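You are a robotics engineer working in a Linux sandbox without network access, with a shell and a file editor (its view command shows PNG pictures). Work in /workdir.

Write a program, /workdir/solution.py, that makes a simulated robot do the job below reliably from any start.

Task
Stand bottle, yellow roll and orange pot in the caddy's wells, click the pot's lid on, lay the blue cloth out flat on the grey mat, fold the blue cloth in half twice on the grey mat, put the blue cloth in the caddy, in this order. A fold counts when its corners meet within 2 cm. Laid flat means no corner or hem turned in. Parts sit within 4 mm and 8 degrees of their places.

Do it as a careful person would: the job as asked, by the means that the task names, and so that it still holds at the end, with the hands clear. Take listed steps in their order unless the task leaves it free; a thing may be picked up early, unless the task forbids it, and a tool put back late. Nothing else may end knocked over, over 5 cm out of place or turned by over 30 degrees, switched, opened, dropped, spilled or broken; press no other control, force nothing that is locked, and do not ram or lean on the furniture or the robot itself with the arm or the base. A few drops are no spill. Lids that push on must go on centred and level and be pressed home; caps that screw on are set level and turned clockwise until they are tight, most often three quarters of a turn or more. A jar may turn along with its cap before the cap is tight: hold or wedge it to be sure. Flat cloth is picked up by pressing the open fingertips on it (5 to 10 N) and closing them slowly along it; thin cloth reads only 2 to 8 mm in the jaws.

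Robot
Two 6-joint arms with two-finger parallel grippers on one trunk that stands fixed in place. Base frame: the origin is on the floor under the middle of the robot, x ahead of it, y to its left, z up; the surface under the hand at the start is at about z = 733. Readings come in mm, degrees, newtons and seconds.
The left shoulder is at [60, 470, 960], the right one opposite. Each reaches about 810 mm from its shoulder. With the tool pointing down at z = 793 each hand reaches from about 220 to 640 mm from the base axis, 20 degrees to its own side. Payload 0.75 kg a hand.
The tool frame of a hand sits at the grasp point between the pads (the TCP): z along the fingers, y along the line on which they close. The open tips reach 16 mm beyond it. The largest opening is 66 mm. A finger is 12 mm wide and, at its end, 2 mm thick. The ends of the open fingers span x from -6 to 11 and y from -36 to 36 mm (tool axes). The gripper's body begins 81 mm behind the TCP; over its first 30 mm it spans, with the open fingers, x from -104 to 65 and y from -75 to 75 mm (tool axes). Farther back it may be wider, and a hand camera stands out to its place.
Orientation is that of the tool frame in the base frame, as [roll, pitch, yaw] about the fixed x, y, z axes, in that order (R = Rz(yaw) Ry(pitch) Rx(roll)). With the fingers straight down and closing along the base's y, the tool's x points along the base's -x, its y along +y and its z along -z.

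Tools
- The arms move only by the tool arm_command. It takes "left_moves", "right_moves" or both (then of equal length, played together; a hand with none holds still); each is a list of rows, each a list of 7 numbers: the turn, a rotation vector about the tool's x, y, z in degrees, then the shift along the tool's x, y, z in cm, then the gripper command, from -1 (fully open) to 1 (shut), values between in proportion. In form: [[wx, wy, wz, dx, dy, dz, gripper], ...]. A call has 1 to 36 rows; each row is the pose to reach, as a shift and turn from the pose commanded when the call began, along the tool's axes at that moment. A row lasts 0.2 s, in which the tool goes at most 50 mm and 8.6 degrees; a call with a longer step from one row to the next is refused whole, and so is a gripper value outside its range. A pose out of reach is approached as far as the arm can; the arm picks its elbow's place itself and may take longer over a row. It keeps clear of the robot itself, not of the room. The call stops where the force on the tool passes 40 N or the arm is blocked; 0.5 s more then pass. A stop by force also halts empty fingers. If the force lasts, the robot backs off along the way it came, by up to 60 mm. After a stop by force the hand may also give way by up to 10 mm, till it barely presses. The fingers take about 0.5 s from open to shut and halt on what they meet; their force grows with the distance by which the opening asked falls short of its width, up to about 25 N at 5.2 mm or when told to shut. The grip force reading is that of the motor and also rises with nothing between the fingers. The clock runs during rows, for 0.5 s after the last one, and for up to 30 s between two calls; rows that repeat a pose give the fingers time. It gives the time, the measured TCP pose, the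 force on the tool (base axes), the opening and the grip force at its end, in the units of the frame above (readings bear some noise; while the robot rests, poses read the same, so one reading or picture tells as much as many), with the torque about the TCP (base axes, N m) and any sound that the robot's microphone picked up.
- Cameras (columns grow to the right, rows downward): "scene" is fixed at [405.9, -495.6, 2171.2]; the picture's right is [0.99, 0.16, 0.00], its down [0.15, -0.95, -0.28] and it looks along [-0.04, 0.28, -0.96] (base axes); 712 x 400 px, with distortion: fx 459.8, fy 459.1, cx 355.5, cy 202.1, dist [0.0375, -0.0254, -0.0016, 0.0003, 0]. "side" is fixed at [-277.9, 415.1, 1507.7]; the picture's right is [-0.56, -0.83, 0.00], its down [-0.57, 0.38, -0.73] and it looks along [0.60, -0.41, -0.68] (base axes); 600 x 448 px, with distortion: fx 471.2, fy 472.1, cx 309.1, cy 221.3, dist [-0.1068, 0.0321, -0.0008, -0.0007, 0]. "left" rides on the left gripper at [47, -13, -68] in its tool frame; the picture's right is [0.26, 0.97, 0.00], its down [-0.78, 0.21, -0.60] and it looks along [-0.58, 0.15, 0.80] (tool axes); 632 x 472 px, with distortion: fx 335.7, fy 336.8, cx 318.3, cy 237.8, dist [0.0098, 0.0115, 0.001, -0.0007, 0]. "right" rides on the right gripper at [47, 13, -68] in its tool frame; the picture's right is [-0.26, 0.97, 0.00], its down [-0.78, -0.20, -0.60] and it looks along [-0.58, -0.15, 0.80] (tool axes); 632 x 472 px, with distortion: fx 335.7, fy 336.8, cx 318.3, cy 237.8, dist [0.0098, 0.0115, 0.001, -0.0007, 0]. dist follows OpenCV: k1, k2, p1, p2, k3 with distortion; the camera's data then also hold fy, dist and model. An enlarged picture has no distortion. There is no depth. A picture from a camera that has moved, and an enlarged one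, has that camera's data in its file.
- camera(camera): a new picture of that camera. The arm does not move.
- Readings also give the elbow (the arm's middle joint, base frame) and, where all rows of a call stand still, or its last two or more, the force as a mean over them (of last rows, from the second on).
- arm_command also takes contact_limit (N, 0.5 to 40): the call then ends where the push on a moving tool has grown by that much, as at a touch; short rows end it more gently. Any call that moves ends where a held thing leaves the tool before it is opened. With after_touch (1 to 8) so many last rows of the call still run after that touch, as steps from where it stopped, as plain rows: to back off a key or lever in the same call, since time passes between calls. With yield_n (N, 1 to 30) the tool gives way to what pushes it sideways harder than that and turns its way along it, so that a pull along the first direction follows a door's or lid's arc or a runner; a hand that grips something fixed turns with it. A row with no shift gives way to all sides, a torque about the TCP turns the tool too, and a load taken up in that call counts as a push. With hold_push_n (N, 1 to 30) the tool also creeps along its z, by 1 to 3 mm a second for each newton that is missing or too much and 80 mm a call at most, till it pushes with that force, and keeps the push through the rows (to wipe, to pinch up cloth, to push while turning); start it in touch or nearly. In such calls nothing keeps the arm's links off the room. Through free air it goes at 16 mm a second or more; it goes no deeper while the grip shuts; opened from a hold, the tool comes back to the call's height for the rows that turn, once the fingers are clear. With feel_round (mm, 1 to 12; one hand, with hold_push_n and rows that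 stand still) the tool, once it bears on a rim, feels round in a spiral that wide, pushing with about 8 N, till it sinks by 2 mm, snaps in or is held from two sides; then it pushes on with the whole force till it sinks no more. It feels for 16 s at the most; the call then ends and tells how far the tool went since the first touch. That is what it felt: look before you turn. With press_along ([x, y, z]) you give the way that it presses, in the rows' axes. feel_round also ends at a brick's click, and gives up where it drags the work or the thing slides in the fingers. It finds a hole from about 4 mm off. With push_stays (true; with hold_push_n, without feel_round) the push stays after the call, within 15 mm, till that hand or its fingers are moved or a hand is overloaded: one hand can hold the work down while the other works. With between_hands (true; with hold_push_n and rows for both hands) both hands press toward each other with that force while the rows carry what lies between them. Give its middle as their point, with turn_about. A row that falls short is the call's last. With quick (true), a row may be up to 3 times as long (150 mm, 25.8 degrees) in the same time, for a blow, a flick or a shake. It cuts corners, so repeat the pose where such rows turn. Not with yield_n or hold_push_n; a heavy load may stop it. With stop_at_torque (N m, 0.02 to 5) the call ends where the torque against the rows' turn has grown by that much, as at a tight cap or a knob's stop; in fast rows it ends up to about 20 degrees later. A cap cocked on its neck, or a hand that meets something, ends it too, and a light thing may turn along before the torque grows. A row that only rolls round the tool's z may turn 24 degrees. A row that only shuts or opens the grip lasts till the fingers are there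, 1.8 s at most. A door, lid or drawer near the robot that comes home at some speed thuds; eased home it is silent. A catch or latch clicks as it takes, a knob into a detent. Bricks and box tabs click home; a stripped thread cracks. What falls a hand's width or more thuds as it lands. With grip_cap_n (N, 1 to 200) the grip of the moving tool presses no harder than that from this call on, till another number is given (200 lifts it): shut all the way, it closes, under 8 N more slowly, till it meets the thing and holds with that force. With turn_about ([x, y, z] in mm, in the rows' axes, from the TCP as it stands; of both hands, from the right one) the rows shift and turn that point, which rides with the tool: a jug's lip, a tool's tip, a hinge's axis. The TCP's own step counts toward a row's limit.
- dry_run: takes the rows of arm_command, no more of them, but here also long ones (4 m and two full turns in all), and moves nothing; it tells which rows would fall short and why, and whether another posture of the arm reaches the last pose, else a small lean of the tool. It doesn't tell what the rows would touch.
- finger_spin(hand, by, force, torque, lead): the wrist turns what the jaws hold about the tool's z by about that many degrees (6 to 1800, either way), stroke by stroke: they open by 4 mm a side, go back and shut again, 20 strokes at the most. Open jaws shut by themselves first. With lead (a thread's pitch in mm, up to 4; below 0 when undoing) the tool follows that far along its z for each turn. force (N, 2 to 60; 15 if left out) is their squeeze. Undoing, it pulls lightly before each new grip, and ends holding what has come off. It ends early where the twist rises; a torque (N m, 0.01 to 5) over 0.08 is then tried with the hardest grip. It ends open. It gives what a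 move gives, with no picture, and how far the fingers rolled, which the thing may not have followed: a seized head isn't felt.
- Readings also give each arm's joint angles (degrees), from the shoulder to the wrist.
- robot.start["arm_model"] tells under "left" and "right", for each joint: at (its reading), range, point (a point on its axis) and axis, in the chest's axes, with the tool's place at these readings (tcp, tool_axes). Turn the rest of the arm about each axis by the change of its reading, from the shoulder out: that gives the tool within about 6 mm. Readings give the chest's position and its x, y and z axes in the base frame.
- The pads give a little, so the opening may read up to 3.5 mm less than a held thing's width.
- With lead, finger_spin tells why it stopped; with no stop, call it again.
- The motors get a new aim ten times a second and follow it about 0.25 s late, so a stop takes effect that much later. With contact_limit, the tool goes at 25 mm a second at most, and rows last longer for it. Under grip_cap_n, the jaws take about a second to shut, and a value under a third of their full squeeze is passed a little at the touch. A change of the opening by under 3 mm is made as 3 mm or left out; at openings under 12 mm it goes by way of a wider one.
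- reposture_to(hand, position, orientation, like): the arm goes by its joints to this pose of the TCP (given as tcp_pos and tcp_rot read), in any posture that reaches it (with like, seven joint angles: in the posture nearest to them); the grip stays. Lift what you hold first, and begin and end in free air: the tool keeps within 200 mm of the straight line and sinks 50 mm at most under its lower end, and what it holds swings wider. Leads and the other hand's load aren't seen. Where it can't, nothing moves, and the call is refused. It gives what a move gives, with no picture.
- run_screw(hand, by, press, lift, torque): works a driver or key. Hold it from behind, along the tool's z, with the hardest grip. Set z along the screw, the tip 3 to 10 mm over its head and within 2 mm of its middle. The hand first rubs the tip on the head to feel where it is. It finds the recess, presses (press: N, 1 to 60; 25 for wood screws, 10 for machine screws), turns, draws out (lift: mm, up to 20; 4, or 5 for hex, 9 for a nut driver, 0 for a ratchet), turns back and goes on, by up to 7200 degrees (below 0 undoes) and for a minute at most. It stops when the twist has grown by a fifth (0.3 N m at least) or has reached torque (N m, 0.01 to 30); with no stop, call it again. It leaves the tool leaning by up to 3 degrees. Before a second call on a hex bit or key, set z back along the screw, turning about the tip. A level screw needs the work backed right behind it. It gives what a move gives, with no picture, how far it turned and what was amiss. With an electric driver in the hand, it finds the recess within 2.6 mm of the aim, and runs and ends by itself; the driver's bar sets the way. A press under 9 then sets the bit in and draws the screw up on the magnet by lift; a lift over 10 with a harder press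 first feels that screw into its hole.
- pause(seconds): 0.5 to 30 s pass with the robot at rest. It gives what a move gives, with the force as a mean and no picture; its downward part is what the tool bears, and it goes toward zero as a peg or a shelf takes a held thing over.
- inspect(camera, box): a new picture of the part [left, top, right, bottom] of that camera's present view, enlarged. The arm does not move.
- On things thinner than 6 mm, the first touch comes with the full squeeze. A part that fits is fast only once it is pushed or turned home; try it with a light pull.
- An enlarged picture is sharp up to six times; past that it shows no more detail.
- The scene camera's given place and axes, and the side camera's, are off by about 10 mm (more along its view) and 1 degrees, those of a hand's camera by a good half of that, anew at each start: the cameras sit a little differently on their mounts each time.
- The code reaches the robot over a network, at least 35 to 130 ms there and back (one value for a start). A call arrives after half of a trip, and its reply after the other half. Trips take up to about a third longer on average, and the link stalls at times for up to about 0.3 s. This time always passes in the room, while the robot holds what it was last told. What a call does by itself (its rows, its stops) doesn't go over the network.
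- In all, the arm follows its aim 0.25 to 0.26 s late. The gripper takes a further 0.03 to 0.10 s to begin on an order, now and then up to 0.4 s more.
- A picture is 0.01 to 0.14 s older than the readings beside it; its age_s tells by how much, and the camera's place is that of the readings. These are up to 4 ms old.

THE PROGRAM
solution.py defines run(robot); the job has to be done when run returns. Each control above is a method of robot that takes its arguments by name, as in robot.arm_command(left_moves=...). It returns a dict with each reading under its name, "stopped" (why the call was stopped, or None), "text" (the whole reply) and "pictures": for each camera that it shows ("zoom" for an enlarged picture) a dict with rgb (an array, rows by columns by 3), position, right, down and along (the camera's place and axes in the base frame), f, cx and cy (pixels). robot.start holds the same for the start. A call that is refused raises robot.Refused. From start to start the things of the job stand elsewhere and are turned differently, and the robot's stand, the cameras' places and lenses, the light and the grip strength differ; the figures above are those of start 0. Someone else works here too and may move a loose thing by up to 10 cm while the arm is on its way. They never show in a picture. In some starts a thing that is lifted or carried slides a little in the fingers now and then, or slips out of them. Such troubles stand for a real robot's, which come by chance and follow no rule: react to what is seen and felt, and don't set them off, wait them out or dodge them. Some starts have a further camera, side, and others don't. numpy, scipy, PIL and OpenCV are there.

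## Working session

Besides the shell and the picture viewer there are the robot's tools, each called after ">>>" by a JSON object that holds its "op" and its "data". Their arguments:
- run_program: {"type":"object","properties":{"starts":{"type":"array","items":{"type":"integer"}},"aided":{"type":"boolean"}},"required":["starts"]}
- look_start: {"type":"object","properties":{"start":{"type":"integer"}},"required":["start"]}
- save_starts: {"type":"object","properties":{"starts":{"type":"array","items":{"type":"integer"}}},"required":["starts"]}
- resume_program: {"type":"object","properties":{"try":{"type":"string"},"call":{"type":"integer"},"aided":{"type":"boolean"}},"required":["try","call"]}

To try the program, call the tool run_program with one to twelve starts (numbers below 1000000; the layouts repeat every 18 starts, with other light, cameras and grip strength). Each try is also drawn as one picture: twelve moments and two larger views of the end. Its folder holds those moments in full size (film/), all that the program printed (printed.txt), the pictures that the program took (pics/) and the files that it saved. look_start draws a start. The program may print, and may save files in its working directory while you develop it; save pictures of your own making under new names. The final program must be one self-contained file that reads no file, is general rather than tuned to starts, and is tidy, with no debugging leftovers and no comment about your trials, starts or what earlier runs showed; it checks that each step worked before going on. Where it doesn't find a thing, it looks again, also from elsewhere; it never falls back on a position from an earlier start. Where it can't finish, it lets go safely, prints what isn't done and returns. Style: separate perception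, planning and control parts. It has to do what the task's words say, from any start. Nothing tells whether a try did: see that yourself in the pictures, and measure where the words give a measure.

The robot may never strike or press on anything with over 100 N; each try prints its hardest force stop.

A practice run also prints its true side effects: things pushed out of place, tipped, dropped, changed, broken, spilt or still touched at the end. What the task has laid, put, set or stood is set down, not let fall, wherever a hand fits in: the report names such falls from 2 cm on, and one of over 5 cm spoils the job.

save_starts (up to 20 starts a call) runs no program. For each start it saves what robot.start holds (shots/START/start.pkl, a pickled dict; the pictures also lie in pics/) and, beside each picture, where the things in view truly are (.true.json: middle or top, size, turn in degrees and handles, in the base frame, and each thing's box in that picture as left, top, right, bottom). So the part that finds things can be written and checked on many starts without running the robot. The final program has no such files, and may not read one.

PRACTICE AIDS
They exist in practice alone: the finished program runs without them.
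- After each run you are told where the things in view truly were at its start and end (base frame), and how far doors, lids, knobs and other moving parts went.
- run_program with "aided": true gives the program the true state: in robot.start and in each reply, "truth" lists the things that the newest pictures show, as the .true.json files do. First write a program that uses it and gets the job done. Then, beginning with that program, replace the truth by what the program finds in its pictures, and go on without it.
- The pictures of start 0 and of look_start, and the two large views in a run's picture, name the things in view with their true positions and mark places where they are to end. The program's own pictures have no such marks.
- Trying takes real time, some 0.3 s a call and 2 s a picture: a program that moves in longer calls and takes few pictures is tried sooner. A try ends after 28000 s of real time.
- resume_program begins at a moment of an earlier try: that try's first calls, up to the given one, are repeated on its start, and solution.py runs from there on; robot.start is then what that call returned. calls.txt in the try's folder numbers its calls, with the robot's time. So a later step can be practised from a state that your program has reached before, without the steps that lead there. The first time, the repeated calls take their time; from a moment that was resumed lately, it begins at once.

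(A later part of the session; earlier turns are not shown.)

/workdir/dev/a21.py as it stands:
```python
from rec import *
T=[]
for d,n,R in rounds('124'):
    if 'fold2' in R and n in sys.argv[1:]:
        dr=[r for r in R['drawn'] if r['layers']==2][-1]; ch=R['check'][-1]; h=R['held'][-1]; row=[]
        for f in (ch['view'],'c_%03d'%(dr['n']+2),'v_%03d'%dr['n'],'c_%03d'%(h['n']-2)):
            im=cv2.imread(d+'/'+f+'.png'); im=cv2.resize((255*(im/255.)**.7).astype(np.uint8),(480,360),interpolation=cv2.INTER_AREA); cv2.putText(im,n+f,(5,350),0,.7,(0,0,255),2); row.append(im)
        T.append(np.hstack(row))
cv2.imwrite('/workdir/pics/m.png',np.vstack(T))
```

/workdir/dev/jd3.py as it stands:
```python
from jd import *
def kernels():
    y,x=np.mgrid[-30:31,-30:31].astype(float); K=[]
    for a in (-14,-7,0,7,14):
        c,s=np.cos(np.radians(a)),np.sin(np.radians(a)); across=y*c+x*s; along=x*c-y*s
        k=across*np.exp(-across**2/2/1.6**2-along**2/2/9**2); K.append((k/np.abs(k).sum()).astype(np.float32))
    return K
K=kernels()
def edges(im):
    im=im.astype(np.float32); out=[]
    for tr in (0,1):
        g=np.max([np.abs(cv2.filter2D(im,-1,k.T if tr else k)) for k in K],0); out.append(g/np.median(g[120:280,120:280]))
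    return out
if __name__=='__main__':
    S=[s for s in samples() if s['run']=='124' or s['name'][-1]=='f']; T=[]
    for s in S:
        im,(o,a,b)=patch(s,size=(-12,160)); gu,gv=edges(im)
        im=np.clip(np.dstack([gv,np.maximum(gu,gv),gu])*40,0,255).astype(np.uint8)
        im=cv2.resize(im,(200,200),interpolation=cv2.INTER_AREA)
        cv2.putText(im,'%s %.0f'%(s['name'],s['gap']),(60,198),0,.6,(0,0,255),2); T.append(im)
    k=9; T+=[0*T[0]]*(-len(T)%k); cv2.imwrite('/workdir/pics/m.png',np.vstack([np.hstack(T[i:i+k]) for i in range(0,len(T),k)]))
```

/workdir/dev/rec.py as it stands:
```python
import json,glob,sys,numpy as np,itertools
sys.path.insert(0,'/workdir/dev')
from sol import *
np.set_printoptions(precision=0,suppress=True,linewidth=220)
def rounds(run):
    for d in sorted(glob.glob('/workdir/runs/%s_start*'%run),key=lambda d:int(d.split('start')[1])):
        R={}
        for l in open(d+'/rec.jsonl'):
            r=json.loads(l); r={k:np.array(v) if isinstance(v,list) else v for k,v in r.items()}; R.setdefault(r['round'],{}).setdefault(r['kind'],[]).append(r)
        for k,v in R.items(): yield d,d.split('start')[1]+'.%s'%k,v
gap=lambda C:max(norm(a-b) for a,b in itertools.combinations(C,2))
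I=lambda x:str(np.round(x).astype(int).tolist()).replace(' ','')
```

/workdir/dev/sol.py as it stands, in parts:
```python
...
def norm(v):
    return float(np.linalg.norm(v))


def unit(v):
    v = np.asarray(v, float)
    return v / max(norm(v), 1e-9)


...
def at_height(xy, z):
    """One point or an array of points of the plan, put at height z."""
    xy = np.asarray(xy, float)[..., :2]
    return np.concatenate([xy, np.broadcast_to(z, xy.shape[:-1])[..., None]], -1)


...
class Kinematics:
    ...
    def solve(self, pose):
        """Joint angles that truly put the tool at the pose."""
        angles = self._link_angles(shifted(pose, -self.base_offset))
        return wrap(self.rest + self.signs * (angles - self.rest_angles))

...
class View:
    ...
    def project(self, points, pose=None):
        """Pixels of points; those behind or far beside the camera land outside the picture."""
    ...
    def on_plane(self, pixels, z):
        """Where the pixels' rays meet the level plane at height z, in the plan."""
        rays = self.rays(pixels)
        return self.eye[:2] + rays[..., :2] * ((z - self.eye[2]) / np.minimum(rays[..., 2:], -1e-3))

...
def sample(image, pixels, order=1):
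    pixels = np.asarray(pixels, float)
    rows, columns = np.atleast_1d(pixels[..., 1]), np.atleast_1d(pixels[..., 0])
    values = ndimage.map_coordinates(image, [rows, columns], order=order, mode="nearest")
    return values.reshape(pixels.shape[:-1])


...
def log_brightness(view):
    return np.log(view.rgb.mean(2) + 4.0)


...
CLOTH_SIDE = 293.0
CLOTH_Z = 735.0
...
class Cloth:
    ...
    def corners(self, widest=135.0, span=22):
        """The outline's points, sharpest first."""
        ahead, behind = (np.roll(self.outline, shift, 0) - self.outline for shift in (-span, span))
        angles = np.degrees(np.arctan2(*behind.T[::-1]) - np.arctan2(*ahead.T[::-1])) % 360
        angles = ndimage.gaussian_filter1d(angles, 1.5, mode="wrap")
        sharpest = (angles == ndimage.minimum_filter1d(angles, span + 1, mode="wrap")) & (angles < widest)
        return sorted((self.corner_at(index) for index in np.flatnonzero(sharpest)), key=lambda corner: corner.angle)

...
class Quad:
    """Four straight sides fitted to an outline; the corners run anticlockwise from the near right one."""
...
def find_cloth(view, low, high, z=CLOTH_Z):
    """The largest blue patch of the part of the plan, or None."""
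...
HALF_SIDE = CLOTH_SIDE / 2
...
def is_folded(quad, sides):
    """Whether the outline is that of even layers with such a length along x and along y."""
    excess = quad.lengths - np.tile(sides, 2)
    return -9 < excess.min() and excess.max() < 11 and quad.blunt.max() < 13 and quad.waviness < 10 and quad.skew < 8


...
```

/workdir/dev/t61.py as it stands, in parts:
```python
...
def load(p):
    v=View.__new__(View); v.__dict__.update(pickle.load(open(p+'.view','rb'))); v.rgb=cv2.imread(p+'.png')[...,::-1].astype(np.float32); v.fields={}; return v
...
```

View /workdir/pics/m.png

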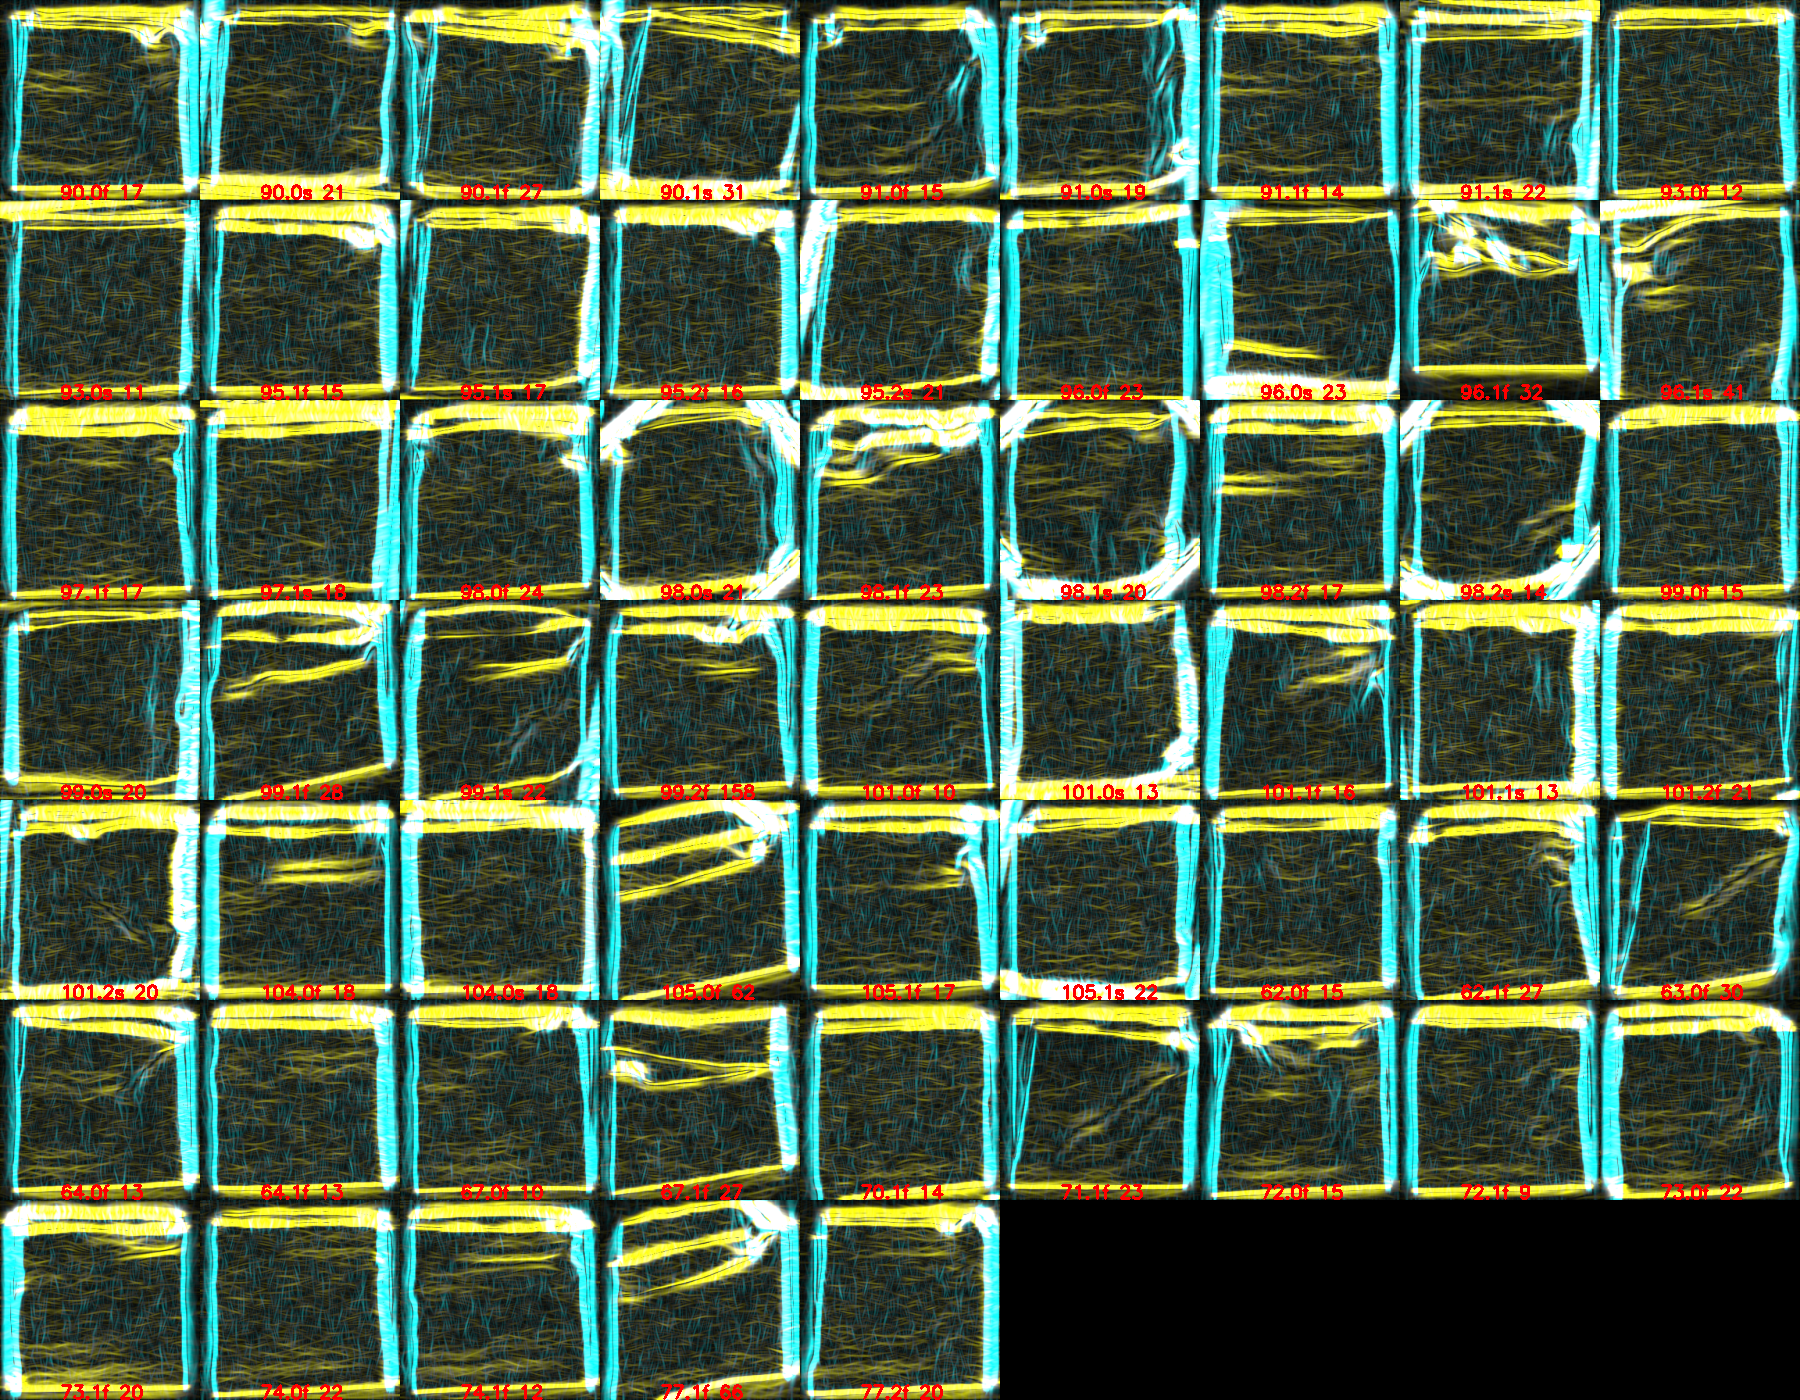

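```bash
cd /workdir/dev && sed -i "s/ch\['view'\],/'p_%03d'%(ch['n']-1),/" a21.py && python3 a21.py 99.2 99.0 91.0 101.0 && echo ok
```

```text
[ WARN:0@0.278] global loadsave.cpp:275 findDecoder imread_('/workdir/runs/124_start91/p_558.png'): can't open/read file: check file path/integrity
Traceback (most recent call last):
  File "/workdir/dev/a21.py", line 7, in <module>
    im=cv2.imread(d+'/'+f+'.png'); im=cv2.resize((255*(im/255.)**.7).astype(np.uint8),(480,360),interpolation=cv2.INTER_AREA); cv2.putText(im,n+f,(5,350),0,.7,(0,0,255),2); row.append(im)
                                                       ~~^~~~~
TypeError: unsupported operand type(s) for /: 'NoneType' and 'float'
```

```bash
cd /workdir/dev && sed -i "s/'p_%03d'%(ch\['n'\]-1),/max((f.split('\/')[-1][:-4] for f in glob.glob(d+'\/p_*.png') if int(f.split('_')[-1][:-4])<=ch['n']),key=lambda f:int(f[2:])),/" a21.py && python3 a21.py 99.2 99.0 91.0 101.0 && echo ok
```

```text
ok
```

View /workdir/pics/m.png

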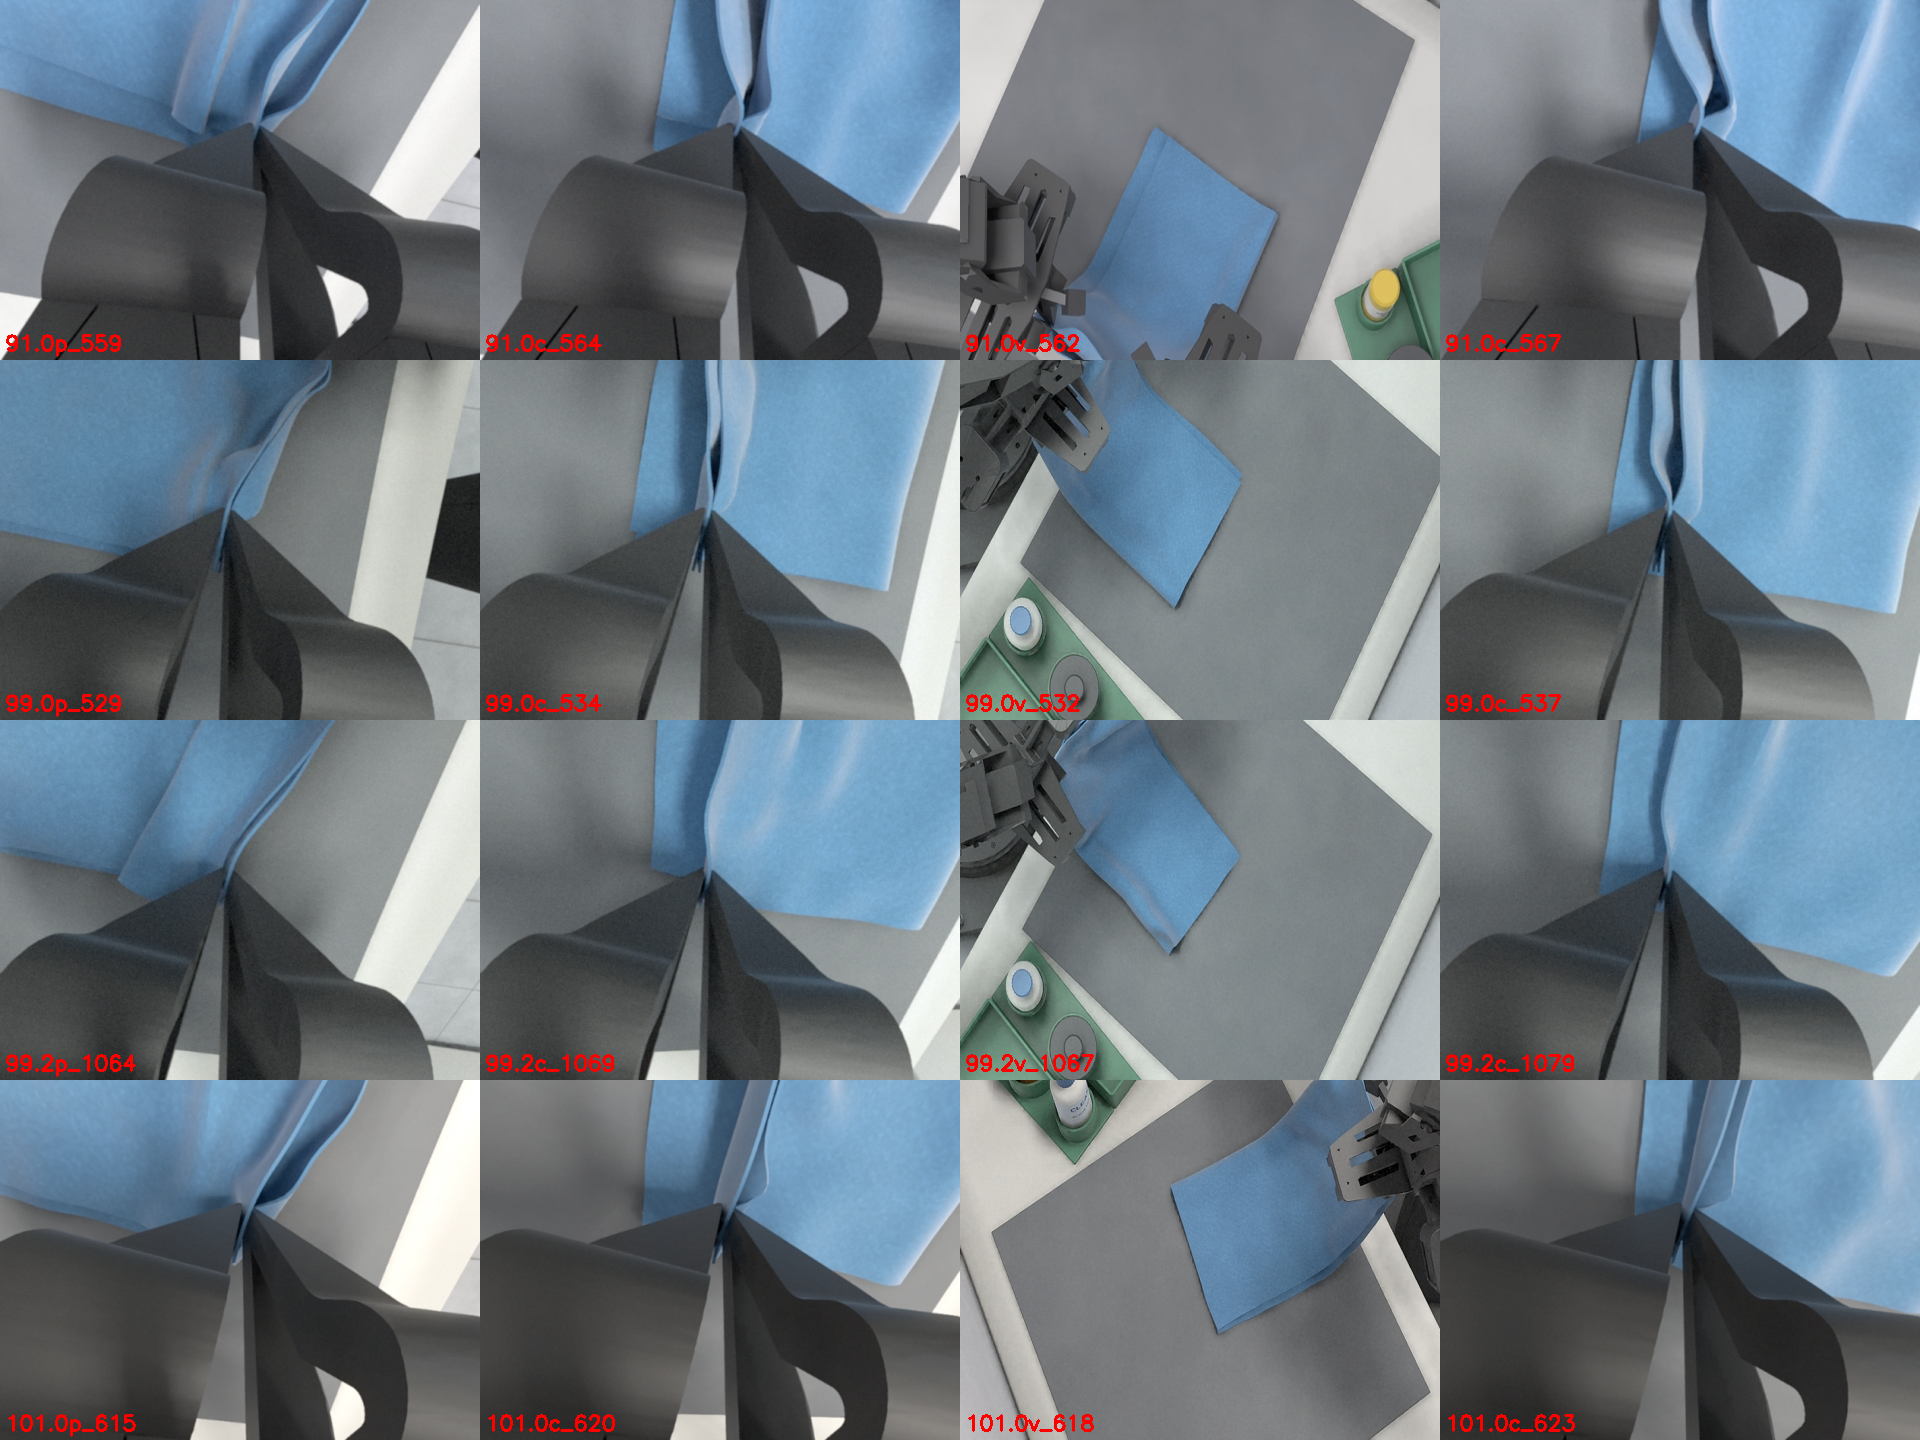

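```bash
cd /workdir/dev && cat > jd4.py <<'E'
from jd3 import *
def samples2(runs):
    S=[]
    for run in runs:
        for d,n,R in rounds(run):
            if 'flat' not in R: continue
            F=R['flat'][-1]['C'][:,:2]; F=F-F.mean(0); order=[np.argmax(F@w) for w in ((1,-1),(-1,-1),(-1,1),(1,1))]
            for kind in ('fold2','stowed'):
                if kind in R and (run!='119' or kind=='fold2'):
                    f=R[kind][-1]; v=load(d+'/v_'+f['view']); c=f['quad'].mean(0); cl=find_cloth(v,c-150,c+150)
                    if cl is None: continue
                    q=Quad(cl); m=np.median(f['C'],0)[:2]; k=np.linalg.norm(q.corners-m,axis=1).argmin()
                    S.append(dict(name=n+kind[0],run=run,view=v,quad=q,k=k,C=f['C'][order],gap=gap(f['C'])))
    return S
def feats(s,thr=3.0):
    q=s['quad']; k=s['k']; v=s['view']; o=q.corners[k]; a=unit(q.corners[(k+1)%4]-o); b=unit(q.corners[k-1]-o); t=np.arange(-12,135,.5)
    P=o+t[:,None,None]*a+t[:,None]*b
    im=sample(log_brightness(v),v.project(at_height(P,CLOTH_Z)))
    g=np.maximum(*edges(im))
    lab,n=ndimage.label(g>thr); size=np.bincount(lab.ravel()); edge=(lab>0)&(size[lab]>150)
    D=ndimage.distance_transform_edt(~edge)/2
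    lab,n=ndimage.label(D>5); top=lab==np.bincount(lab[130:260,130:260].ravel())[1:].argmax()+1
    i,j=np.nonzero(top); m=(i+j).argmin(); T=np.array([t[i[m]],t[j[m]]])-7.5
    L=np.linalg.solve(np.array([a,b]).T,(q.cloth.outline-o).T).T
    Pu=L[(L@(1,.35)).argmin()]; Pv=L[(L@(.35,1)).argmin()]
    Lu=q.lengths[k]-Pu[0]; Lv=q.lengths[k-1]-Pv[1]
    true=np.array([np.linalg.solve(np.array([a,b]).T,v.on_plane(v.project(c),735)[:2]-o) for c in s['C']])
    return dict(T=T,Pu=Pu,Pv=Pv,Lu=Lu,Lv=Lv,vis=max(norm(x-y) for x,y in itertools.combinations((T,Pu,Pv),2)),true=true)
if __name__=='__main__':
    S=samples2(('124','119'))
    for s in sorted(S,key=lambda s:s['gap']):
        f=feats(s); q=s['quad']; tr=f['true']
        print('%-7s g%3.0f/%3.0f vis %2.0f %-34s z%-12s T%-7s Pu%-7s Pv%-7s L %.0f %.0f'%(s['name'],s['gap'],gap(s['C'][:,:2]),f['vis'],I(tr),I(s['C'][:,2]-733),I(f['T']),I(f['Pu']),I(f['Pv']),f['Lu'],f['Lv']))
E
python3 jd4.py
```

```text
72.1f   g  9/  8 vis 10 [[4,2],[3,4],[0,8],[7,2]]          z[2,5,6,6]    T[8,2]   Pu[1,8]   Pv[6,2]   L 150 147
67.0f   g 10/ 10 vis  6 [[6,4],[5,8],[2,-1],[7,1]]         z[1,2,4,6]    T[8,0]   Pu[1,1]   Pv[3,-1]  L 150 154
101.0f  g 10/ 10 vis  6 [[3,-1],[2,2],[1,9],[7,4]]         z[3,5,5,8]    T[8,4]   Pu[3,2]   Pv[5,-1]  L 146 147
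93.0s   g 11/  9 vis  9 [[4,1],[3,5],[3,6],[11,5]]         z[4,4,6,10]   T[10,8]  Pu[2,6]   Pv[6,0]   L 150 152
74.1f   g 12/ 10 vis 11 [[13,-1],[9,7],[2,-1],[11,-3]]     z[4,5,9,10]   T[12,-2] Pu[1,1]   Pv[4,-1]  L 150 148
93.0f   g 12/ 10 vis  8 [[4,-3],[2,4],[3,2],[11,1]]        z[3,3,5,9]    T[10,2]  Pu[2,4]   Pv[5,-2]  L 150 147
101.0s  g 13/ 13 vis  8 [[6,0],[4,4],[3,11],[6,2]]         z[4,5,5,7]    T[12,4]  Pu[4,3]   Pv[7,0]   L 144 140
64.1f   g 13/  9 vis 13 [[2,-1],[2,1],[0,2],[9,-1]]        z[1,3,6,11]   T[12,1]  Pu[0,4]   Pv[5,-1]  L 150 149
101.1s  g 13/ 13 vis 10 [[8,-1],[4,10],[4,3],[12,1]]       z[2,5,6,11]   T[12,2]  Pu[3,5]   Pv[9,0]   L 149 141
64.0f   g 13/ 11 vis 11 [[8,1],[10,5],[-1,3],[6,10]]       z[3,4,6,10]   T[10,7]  Pu[0,4]   Pv[1,3]   L 151 146
98.2s   g 14/ 14 vis 16 [[9,-1],[0,10],[1,9],[13,5]]       z[8,8,9,9]    T[14,5]  Pu[0,12]  Pv[8,1]   L 154 154
70.1f   g 14/ 14 vis 15 [[13,1],[8,1],[1,5],[15,3]]        z[1,3,7,7]    T[15,4]  Pu[0,6]   Pv[10,1]  L 162 147
91.1f   g 14/ 14 vis 16 [[6,1],[-2,4],[4,5],[12,2]]        z[2,9,9,8]    T[14,4]  Pu[-2,6]  Pv[7,1]   L 151 149
99.0f   g 15/ 13 vis 13 [[5,5],[2,12],[4,7],[10,0]]        z[1,2,3,8]    T[13,0]  Pu[3,8]   Pv[12,0]  L 147 151
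95.1f   g 15/ 11 vis 14 [[3,0],[3,4],[0,7],[11,4]]         z[1,3,4,11]   T[14,5]  Pu[0,8]   Pv[4,0]   L 148 149
91.0f   g 15/ 15 vis 22 [[6,1],[4,16],[2,15],[15,10]]      z[5,5,7,6]    T[26,0]  Pu[5,3]   Pv[9,0]   L 145 149
72.0f   g 15/ 15 vis 20 [[10,-1],[5,8],[3,8],[9,13]]       z[5,3,7,7]    T[22,12] Pu[2,11]  Pv[11,-1] L 152 148
62.0f   g 15/ 14 vis 14 [[10,-1],[7,0],[0,8],[13,4]]       z[3,4,3,9]    T[13,4]  Pu[0,8]   Pv[10,-1] L 150 149
101.1f  g 16/ 13 vis 18 [[9,-1],[2,12],[2,9],[9,14]]       z[1,4,6,10]   T[12,18] Pu[2,10]  Pv[12,0]  L 153 150
95.2f   g 16/ 14 vis  8 [[14,-1],[6,7],[1,4],[5,4]]        z[1,3,5,13]   T[8,4]   Pu[1,5]   Pv[3,4]   L 151 144
97.1f   g 17/ 17 vis 18 [[6,2],[1,8],[7,1],[15,0]]         z[5,7,6,6]    T[16,0]  Pu[1,10]  Pv[8,2]   L 153 147
105.1f  g 17/ 16 vis 22 [[1,5],[-1,12],[0,7],[10,-1]]      z[2,8,9,12]   T[16,0]  Pu[-1,13] Pv[13,-1] L 148 153
98.2f   g 17/ 17 vis 68 [[6,1],[0,12],[0,8],[15,5]]        z[7,6,7,7]    T[68,4]  Pu[0,10]  Pv[7,2]   L 152 150
95.1s   g 17/ 17 vis 14 [[5,2],[1,11],[0,18],[10,13]]      z[3,4,5,10]   T[10,15] Pu[1,12]  Pv[6,1]   L 149 158
90.0f   g 17/ 17 vis 13 [[2,-1],[-2,15],[3,14],[8,8]]      z[6,2,7,7]    T[12,10] Pu[2,1]   Pv[4,-1]  L 147 147
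97.1s   g 18/ 18 vis 20 [[6,2],[1,8],[6,3],[18,1]]         z[5,6,7,7]    T[18,0]  Pu[0,10]  Pv[8,1]   L 153 147
104.0s  g 18/ 18 vis 15 [[3,2],[0,11],[0,8],[14,1]]        z[2,3,5,8]    T[14,7]  Pu[0,9]   Pv[5,0]   L 151 156
104.0f  g 18/ 18 vis 16 [[4,1],[0,12],[0,9],[14,2]]        z[1,3,4,7]    T[16,8]  Pu[1,10]  Pv[7,1]   L 151 149
91.0s   g 19/ 19 vis 23 [[4,1],[4,21],[3,20],[17,9]]       z[6,7,9,7]    T[26,8]  Pu[3,3]   Pv[5,1]   L 149 152
77.2f   g 20/ 20 vis 23 [[20,0],[14,10],[0,7],[6,9]]       z[2,5,7,13]   T[7,9]   Pu[0,9]   Pv[21,0]  L 151 150
73.1f   g 20/ 18 vis 20 [[3,3],[8,-1],[-1,11],[17,7]]      z[7,7,6,15]   T[19,7]  Pu[-1,11] Pv[9,0]   L 150 147
101.2s  g 20/ 19 vis 20 [[11,11],[4,17],[4,7],[22,-2]]     z[8,9,6,17]   T[18,4]  Pu[4,9]   Pv[21,0]  L 150 146
98.1s   g 20/ 19 vis 24 [[11,-2],[6,2],[2,7],[20,-3]]      z[5,9,7,15]   T[21,0]  Pu[-2,6]  Pv[9,-4]  L 149 146
99.0s   g 20/ 19 vis 19 [[5,11],[0,16],[1,10],[11,1]]      z[2,2,3,10]   T[16,2]  Pu[0,13]  Pv[14,0]  L 139 156
95.2s   g 21/ 20 vis 25 [[13,2],[3,18],[0,19],[5,20]]      z[6,5,7,14]   T[6,20]  Pu[0,20]  Pv[15,0]  L 155 153
90.0s   g 21/ 21 vis 12 [[5,1],[-1,21],[2,18],[8,12]]      z[7,3,8,7]    T[8,12]  Pu[4,3]   Pv[7,0]   L 143 159
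101.2f  g 21/ 19 vis 13 [[8,8],[0,16],[0,5],[12,2]]        z[3,3,1,12]   T[12,6]  Pu[0,7]   Pv[3,5]   L 152 152
98.0s   g 21/ 21 vis 28 [[16,1],[8,8],[4,14],[19,-4]]      z[16,20,20,22] T[16,10] Pu[1,17]  Pv[19,-3] L 156 149
73.0f   g 22/ 16 vis 17 [[10,12],[13,4],[-1,2],[16,7]]     z[5,4,1,15]   T[16,7]  Pu[-1,4]  Pv[2,2]   L 156 151
105.1s  g 22/ 22 vis 25 [[4,11],[0,19],[2,16],[14,1]]      z[6,10,10,13] T[18,6]  Pu[-1,20] Pv[15,1]  L 147 157
91.1s   g 22/ 22 vis 25 [[6,0],[-2,6],[4,7],[21,2]]        z[3,13,13,9]  T[22,4]  Pu[-3,8]  Pv[7,0]   L 153 149
74.0f   g 22/ 22 vis 11 [[22,2],[16,1],[0,5],[7,2]]        z[2,4,1,8]    T[9,0]   Pu[0,6]   Pv[9,0]   L 153 149
99.1s   g 22/ 22 vis  3 [[22,-1],[14,8],[-1,7],[18,5]]     z[2,7,6,10]   T[0,8]   Pu[-1,8]  Pv[1,6]   L 163 143
96.0f   g 23/ 23 vis 14 [[23,5],[20,12],[0,6],[9,0]]       z[1,4,1,11]   T[14,0]  Pu[1,7]   Pv[12,-1] L 154 154
71.1f   g 23/ 22 vis 18 [[2,0],[8,-1],[2,15],[11,19]]      z[1,5,8,8]    T[12,16] Pu[1,2]   Pv[4,1]   L 145 154
96.0s   g 23/ 21 vis  8 [[23,0],[20,4],[1,4],[11,5]]       z[27,26,17,24] T[7,10]  Pu[0,7]   Pv[1,5]   L 140 146
98.1f   g 23/ 22 vis 60 [[13,1],[7,7],[2,17],[25,15]]      z[2,3,4,11]   T[60,2]  Pu[2,18]  Pv[15,1]  L 155 147
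98.0f   g 24/ 22 vis 18 [[13,-1],[7,4],[2,12],[21,-2]]     z[1,4,2,13]   T[16,16] Pu[2,14]  Pv[14,1]  L 154 149
67.1f   g 27/ 21 vis 54 [[49,-5],[46,2],[30,-7],[46,2]]    z[1,2,8,24]   T[56,-1] Pu[2,0]   Pv[5,-3]  L 151 142
90.1f   g 27/ 27 vis 25 [[1,11],[3,-6],[0,18],[13,18]]     z[1,6,8,9]    T[15,17] Pu[4,-4]  Pv[5,-6]  L 143 159
62.1f   g 27/ 24 vis 27 [[12,1],[8,9],[0,12],[23,-1]]      z[2,2,2,15]   T[25,2]  Pu[0,12]  Pv[14,1]  L 158 149
99.1f   g 28/ 28 vis 74 [[29,-6],[18,6],[1,5],[20,4]]      z[1,5,3,9]    T[72,-6] Pu[0,7]   Pv[31,-5] L 160 151
63.0f   g 30/ 30 vis 25 [[18,0],[20,0],[4,2],[6,29]]       z[3,5,3,6]    T[5,28]  Pu[4,5]   Pv[5,3]   L 147 153
90.1s   g 31/ 31 vis 27 [[2,1],[7,0],[-1,31],[13,28]]      z[2,8,8,9]    T[12,26] Pu[1,4]   Pv[4,1]   L 148 169
96.1f   g 32/ 19 vis 63 [[10,7],[7,19],[-6,2],[8,20]]      z[1,2,29,6]   T[62,3]  Pu[0,4]   Pv[2,1]   L 131 153
96.1s   g 41/ 40 vis 57 [[41,13],[37,23],[2,0],[28,8]]     z[3,3,9,4]    T[8,58]  Pu[0,3]   Pv[2,2]   L 164 144
105.0f  g 62/ 60 vis 63 [[24,0],[21,5],[10,3],[69,2]]      z[1,2,1,18]   T[73,2]  Pu[10,5]  Pv[12,3]  L 149 148
77.1f   g 66/ 64 vis 66 [[38,1],[32,8],[7,5],[69,4]]       z[1,2,1,18]   T[74,0]  Pu[8,7]   Pv[10,5]  L 162 145
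99.2f   g158/158 vis 17 [[7,4],[-1,6],[105,124],[15,1]]    z[2,1,4,5]    T[16,1]  Pu[0,7]   Pv[2,5]   L 150 145
```

```bash
cd /workdir/dev && cat > jd5.py <<'E'
from jd4 import *
S={s['name']:s for s in samples2(('124','119'))}; rows=[]
for run in ('124','119'):
  for d,n,R in rounds(run):
    if n+'f' in S and 'held' in R:
        s=S[n+'f']; q=s['quad']; k=s['k']; o=q.corners[k]; a=unit(q.corners[(k+1)%4]-o); b=unit(q.corners[k-1]-o); A=np.array([a,b]).T
        h=R['held'][-1]; f=feats(s); t=np.linalg.solve(A,h['target'][0]-o)
        F=R['flat'][-1]['C'][:,:2]; F=F-F.mean(0); order=[np.argmax(F@w) for w in ((1,-1),(-1,-1),(-1,1),(1,1))]
        moved=np.linalg.solve(A,(s['C'][:2]-h['C'][order][:2]).mean(0)[:2])
        rows.append((*t,*f['true'][0],*f['true'][1]))
        print('%-6s g%3.0f target %-8s true %-18s moved %s'%(n,s['gap'],I(t),I(f['true'][:2]),I(moved)))
r=np.array(rows); r=r[np.abs(r).max(1)<35]; print(len(r),'u1-t',(r[:,2]-r[:,0]).mean(),(r[:,2]-r[:,0]).std(),'v1-t',(r[:,3]-r[:,1]).mean(),(r[:,3]-r[:,1]).std(),'prior',r[:,2].std(),r[:,3].std())
E
python3 jd5.py
```

```text
90.0   g 17 target [-6,-6]  true [[2,-1],[-2,15]]   moved [5,8]
90.1   g 27 target [-5,13]  true [[1,11],[3,-6]]    moved [4,1]
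91.0   g 15 target [1,-2]   true [[6,1],[4,16]]     moved [4,3]
91.1   g 14 target [1,-2]   true [[6,1],[-2,4]]     moved [0,3]
93.0   g 12 target [-1,-2]  true [[4,-3],[2,4]]     moved [6,1]
95.1   g 15 target [1,-5]   true [[3,0],[3,4]]      moved [4,5]
95.2   g 16 target [0,5]    true [[14,-1],[6,7]]    moved [0,0]
96.0   g 23 target [26,11]  true [[23,5],[20,12]]   moved [-3,2]
96.1   g 32 target [3,5]    true [[10,7],[7,19]]    moved [4,1]
97.1   g 17 target [-2,0]   true [[6,2],[1,8]]      moved [3,-1]
98.0   g 24 target [1,-5]   true [[13,-1],[7,4]]    moved [6,2]
98.1   g 23 target [9,-8]   true [[13,1],[7,7]]     moved [0,8]
98.2   g 17 target [-7,-5]  true [[6,1],[0,12]]     moved [5,8]
99.0   g 15 target [0,1]    true [[5,5],[2,12]]     moved [3,5]
99.1   g 28 target [22,-9]  true [[29,-6],[18,6]]   moved [2,3]
99.2   g158 target [1,-8]   true [[7,4],[-1,6]]     moved [2,8]
101.0  g 10 target [3,0]    true [[3,-1],[2,2]]     moved [-2,3]
101.1  g 16 target [5,-7]   true [[9,-1],[2,12]]    moved [0,8]
101.2  g 21 target [4,3]    true [[8,8],[0,16]]     moved [0,5]
104.0  g 18 target [4,-5]   true [[4,1],[0,12]]     moved [4,-1]
105.0  g 62 target [27,-6]  true [[24,0],[21,5]]    moved [-2,4]
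105.1  g 17 target [1,3]    true [[1,5],[-1,12]]    moved [1,0]
62.0   g 15 target [7,-7]   true [[10,-1],[7,0]]    moved [3,2]
62.1   g 27 target [13,-13] true [[12,1],[8,9]]     moved [1,7]
63.0   g 30 target [7,2]    true [[18,0],[20,0]]    moved [7,1]
64.0   g 13 target [3,0]    true [[8,1],[10,5]]     moved [5,2]
64.1   g 13 target [1,-5]   true [[2,-1],[2,1]]     moved [4,4]
67.0   g 10 target [3,1]    true [[6,4],[5,8]]      moved [6,4]
67.1   g 27 target [17,11]  true [[49,-5],[46,2]]   moved [-1,0]
70.1   g 14 target [16,-10] true [[13,1],[8,1]]     moved [-9,11]
71.1   g 23 target [-4,1]   true [[2,0],[8,-1]]     moved [6,2]
72.0   g 15 target [2,-8]   true [[10,-1],[5,8]]    moved [10,-3]
72.1   g  9 target [1,-6]   true [[4,2],[3,4]]      moved [5,5]
73.0   g 22 target [10,-1]  true [[10,12],[13,4]]   moved [2,2]
73.1   g 20 target [2,-4]   true [[3,3],[8,-1]]     moved [2,5]
74.0   g 22 target [18,-4]  true [[22,2],[16,1]]    moved [4,0]
74.1   g 12 target [11,-9]  true [[13,-1],[9,7]]    moved [-1,4]
77.1   g 66 target [35,-1]  true [[38,1],[32,8]]    moved [1,1]
77.2   g 20 target [13,-6]  true [[20,0],[14,10]]   moved [3,7]
37 u1-t 4.288781213375924 4.1080804890872935 v1-t 4.232561849764046 4.493279059985651 prior 7.03365237777207 3.527137278362464
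```

```bash
cd /workdir/dev && cat > jd6.py <<'E'
from jd4 import *
for run in sys.argv[1:]:
  for d,n,R in rounds(run):
    o=n.ljust(6)
    for kind,sides in (('fold1',(HALF_SIDE,CLOTH_SIDE)),('turned',(CLOTH_SIDE,HALF_SIDE))):
        if kind in R:
            f=R[kind][-1]; v=load(d+'/v_'+f['view']); c=f['quad'].mean(0); q=Quad(find_cloth(v,c-200,c+200)); g=np.sort([norm(a-b) for a,b in itertools.combinations(f['C'],2)])[:2]
            o+=' | g%-8s e%-15s b%2.0f w%2.0f k%2.0f a%.3f %s'%(I(g),I(q.lengths-np.tile(sides,2)),q.blunt.max(),q.waviness,q.skew,q.cloth.spread,'y' if is_folded(q,sides) else 'N')
    if 'fold1' in R: print(o,'->','%.0f'%gap(R['fold2'][-1]['C']) if 'fold2' in R else '')
E
python3 jd6.py 124 119
```

```text
90.0   | g[13,14]  e[-3,-6,-1,4]    b 1 w 5 k 2 a0.501 y | g[12,16]  e[10,-3,1,-1]    b 2 w 2 k 3 a0.510 y -> 17
90.1   | g[7,21]   e[-15,-9,-4,2]   b 5 w 8 k 4 a0.466 N | g[7,21]   e[4,-16,1,-4]    b 5 w 5 k 2 a0.475 N -> 27
91.0   | g[11,18]  e[-1,-4,0,7]     b 2 w 5 k 2 a0.507 y | g[12,18]  e[9,1,2,-1]      b 2 w 2 k 2 a0.513 y -> 15
91.1   | g[6,12]   e[0,-2,3,3]      b14 w12 k 2 a0.494 N | g[7,13]   e[9,0,-3,3]      b15 w13 k 4 a0.496 N -> 14
93.0   | g[7,13]   e[-5,-2,0,2]     b 2 w 6 k 2 a0.503 y | g[6,12]   e[6,-4,4,-2]     b 7 w 5 k 3 a0.509 y -> 12
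95.1   | g[6,8]    e[-2,-2,-1,2]    b 3 w 2 k 2 a0.497 y | g[6,7]    e[7,-2,-1,0]     b 3 w 3 k 2 a0.502 y -> 15
95.2   | g[12,14]  e[-3,4,-1,-1]    b 9 w 4 k 3 a0.507 y | g[13,14]  e[7,-1,-5,6]     b12 w 6 k 5 a0.506 y -> 16
96.0   | g[9,14]   e[0,-3,-8,5]     b 6 w 9 k 6 a0.503 y | g[9,14]   e[6,0,-8,4]      b13 w 7 k 7 a0.500 N -> 23
96.1   | g[7,13]   e[0,0,-1,4]      b 5 w 6 k 1 a0.504 y | g[9,14]   e[7,0,0,0]       b 5 w 5 k 2 a0.506 y -> 32
97.0   | g[3,10]   e[0,-8,0,5]      b 5 w 5 k 3 a0.497 y | g[2,10]   e[5,-1,1,-1]     b 4 w 2 k 3 a0.504 y -> 
97.1   | g[8,8]    e[-3,1,0,7]      b 5 w 3 k 2 a0.504 y | g[8,9]    e[6,-3,8,0]      b 4 w 2 k 1 a0.510 y -> 17
97.2   | g[7,11]   e[-2,-6,-2,4]    b 1 w 5 k 2 a0.502 y | g[7,11]   e[5,-2,0,-2]     b 2 w 2 k 1 a0.505 y -> 
98.0   | g[4,14]   e[0,-11,0,4]     b 2 w 4 k 4 a0.501 N | g[4,15]   e[5,-1,-10,-1]   b 3 w 3 k 4 a0.499 N -> 24
98.1   | g[2,9]    e[-1,-7,0,5]     b 5 w 7 k 3 a0.502 y | g[3,8]    e[3,-2,-7,-1]    b 5 w 7 k 3 a0.500 y -> 23
98.2   | g[6,14]   e[-2,-3,0,3]     b 7 w 6 k 3 a0.494 y | g[5,14]   e[4,-6,3,-2]     b 8 w 6 k 2 a0.493 y -> 17
99.0   | g[4,8]    e[-4,-2,0,4]     b 5 w 5 k 2 a0.501 y | g[2,9]    e[7,-3,2,0]      b 4 w 3 k 2 a0.507 y -> 15
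99.1   | g[3,16]   e[1,0,1,4]       b 9 w 6 k 3 a0.505 y | g[4,15]   e[3,0,2,0]       b10 w 6 k 3 a0.505 y -> 28
99.2   | g[7,10]   e[-19,-13,-9,6]  b 3 w10 k 8 a0.470 N | g[8,8]    e[-5,-14,3,-6]   b13 w 7 k 7 a0.471 N -> 158
101.0  | g[4,4]    e[-7,-1,0,6]     b 2 w 3 k 2 a0.501 y | g[3,4]    e[6,-3,-3,-1]    b 4 w 3 k 2 a0.500 y -> 10
101.1  | g[9,12]   e[-1,-5,-4,4]    b 5 w 5 k 3 a0.499 y | g[10,13]  e[3,-2,-3,-5]    b 5 w 4 k 3 a0.499 y -> 16
101.2  | g[10,14]  e[-3,-5,-2,6]    b 6 w 6 k 3 a0.491 y | g[9,15]   e[6,-1,-17,-12]  b 7 w 9 k 9 a0.480 N -> 21
104.0  | g[7,12]   e[-1,-1,1,2]     b 4 w 3 k 1 a0.506 y | g[8,13]   e[5,1,-3,0]      b 4 w 3 k 2 a0.507 y -> 18
105.0  | g[4,4]    e[1,0,-1,8]      b 3 w 4 k 3 a0.507 y | g[4,4]    e[8,0,-4,-1]     b 3 w 6 k 2 a0.506 y -> 62
105.1  | g[7,12]   e[-1,-7,-4,7]    b 3 w 6 k 4 a0.497 y | g[7,12]   e[9,-1,-10,-3]   b 4 w 7 k 5 a0.498 N -> 17
62.0   | g[4,9]    e[0,-5,1,8]      b 2 w 5 k 3 a0.506 y | g[3,9]    e[4,1,-4,1]      b 2 w 4 k 2 a0.506 y -> 15
62.1   | g[5,8]    e[-1,-7,-3,7]    b 3 w 3 k 4 a0.503 y | g[5,9]    e[7,0,-1,-1]     b 2 w 2 k 2 a0.509 y -> 27
63.0   | g[4,22]   e[2,-4,4,-8]     b 4 w 8 k 1 a0.485 y | g[5,23]   e[-8,1,4,5]      b 4 w13 k 3 a0.490 N -> 30
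64.0   | g[6,13]   e[-2,-5,-9,1]    b 4 w 6 k 2 a0.489 N | g[6,12]   e[5,0,1,-4]      b 3 w 5 k 3 a0.491 y -> 13
64.1   | g[3,11]   e[0,-8,-1,4]     b 3 w 4 k 3 a0.495 y | g[3,11]   e[3,0,-3,-1]     b 2 w 3 k 2 a0.500 y -> 13
67.0   | g[4,7]    e[-1,-4,-1,4]    b 1 w 5 k 2 a0.505 y | g[4,7]    e[4,-1,-8,6]     b 9 w 5 k 4 a0.501 y -> 10
67.1   | g[6,8]    e[-1,-10,1,6]    b 3 w 5 k 4 a0.498 N | g[5,7]    e[5,-2,-3,-1]    b 2 w 2 k 2 a0.501 y -> 27
70.0   | g[8,10]   e[-3,-4,1,5]     b 2 w 4 k 3 a0.508 y | g[7,10]   e[5,0,3,1]       b 4 w 2 k 1 a0.509 y -> 
70.1   | g[6,7]    e[1,-1,2,4]      b 4 w 2 k 1 a0.512 y | g[7,7]    e[-19,-8,6,2]    b 4 w12 k 8 a0.493 N -> 14
71.0   | g[3,11]   e[-2,-6,1,6]     b 3 w 6 k 4 a0.505 y | g[3,9]    e[6,0,0,1]       b 4 w 4 k 3 a0.509 y -> 
71.1   | g[7,9]    e[-1,0,0,5]      b 6 w 4 k 1 a0.506 y | g[8,10]   e[4,1,4,-1]      b 5 w 3 k 0 a0.509 y -> 23
72.0   | g[5,11]   e[-1,-5,0,6]     b 3 w 6 k 3 a0.502 y | g[5,11]   e[4,-3,-2,0]     b 2 w 5 k 2 a0.504 y -> 15
72.1   | g[4,5]    e[1,-4,1,5]      b 4 w 3 k 2 a0.507 y | g[4,5]    e[5,-1,5,1]      b 4 w 2 k 0 a0.512 y -> 9
73.0   | g[4,19]   e[6,-12,0,6]     b13 w 9 k 5 a0.496 N | g[3,13]   e[3,-6,-5,0]     b 5 w 6 k 2 a0.497 y -> 22
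73.1   | g[3,12]   e[-3,-1,-1,9]    b 5 w 5 k 3 a0.505 y | g[2,11]   e[6,-4,5,-1]     b 4 w 3 k 1 a0.506 y -> 20
74.0   | g[5,9]    e[-1,-5,-4,5]    b 1 w 4 k 2 a0.501 y | g[7,9]    e[3,0,-2,0]      b 2 w 3 k 2 a0.507 y -> 22
74.1   | g[4,13]   e[-2,-4,0,8]     b 4 w 6 k 4 a0.503 y | g[3,13]   e[9,-2,-1,9]     b10 w 6 k 4 a0.506 y -> 12
74.2   | g[9,16]   e[6,1,-3,3]      b 9 w 6 k 3 a0.501 y | g[9,16]   e[5,7,6,-2]      b10 w 5 k 3 a0.503 y -> 
77.0   | g[20,22]  e[-1,-5,1,8]     b 4 w 4 k 3 a0.508 y | g[21,23]  e[6,1,2,0]       b 8 w 3 k 3 a0.510 y -> 
77.1   | g[4,9]    e[-2,0,-2,4]     b 5 w 3 k 1 a0.504 y | g[4,9]    e[8,-1,4,-1]     b 6 w 2 k 2 a0.510 y -> 66
77.2   | g[4,11]   e[-2,-7,3,2]     b 6 w 7 k 2 a0.502 y | g[4,11]   e[5,-1,2,4]      b 5 w 5 k 1 a0.512 y -> 20
```

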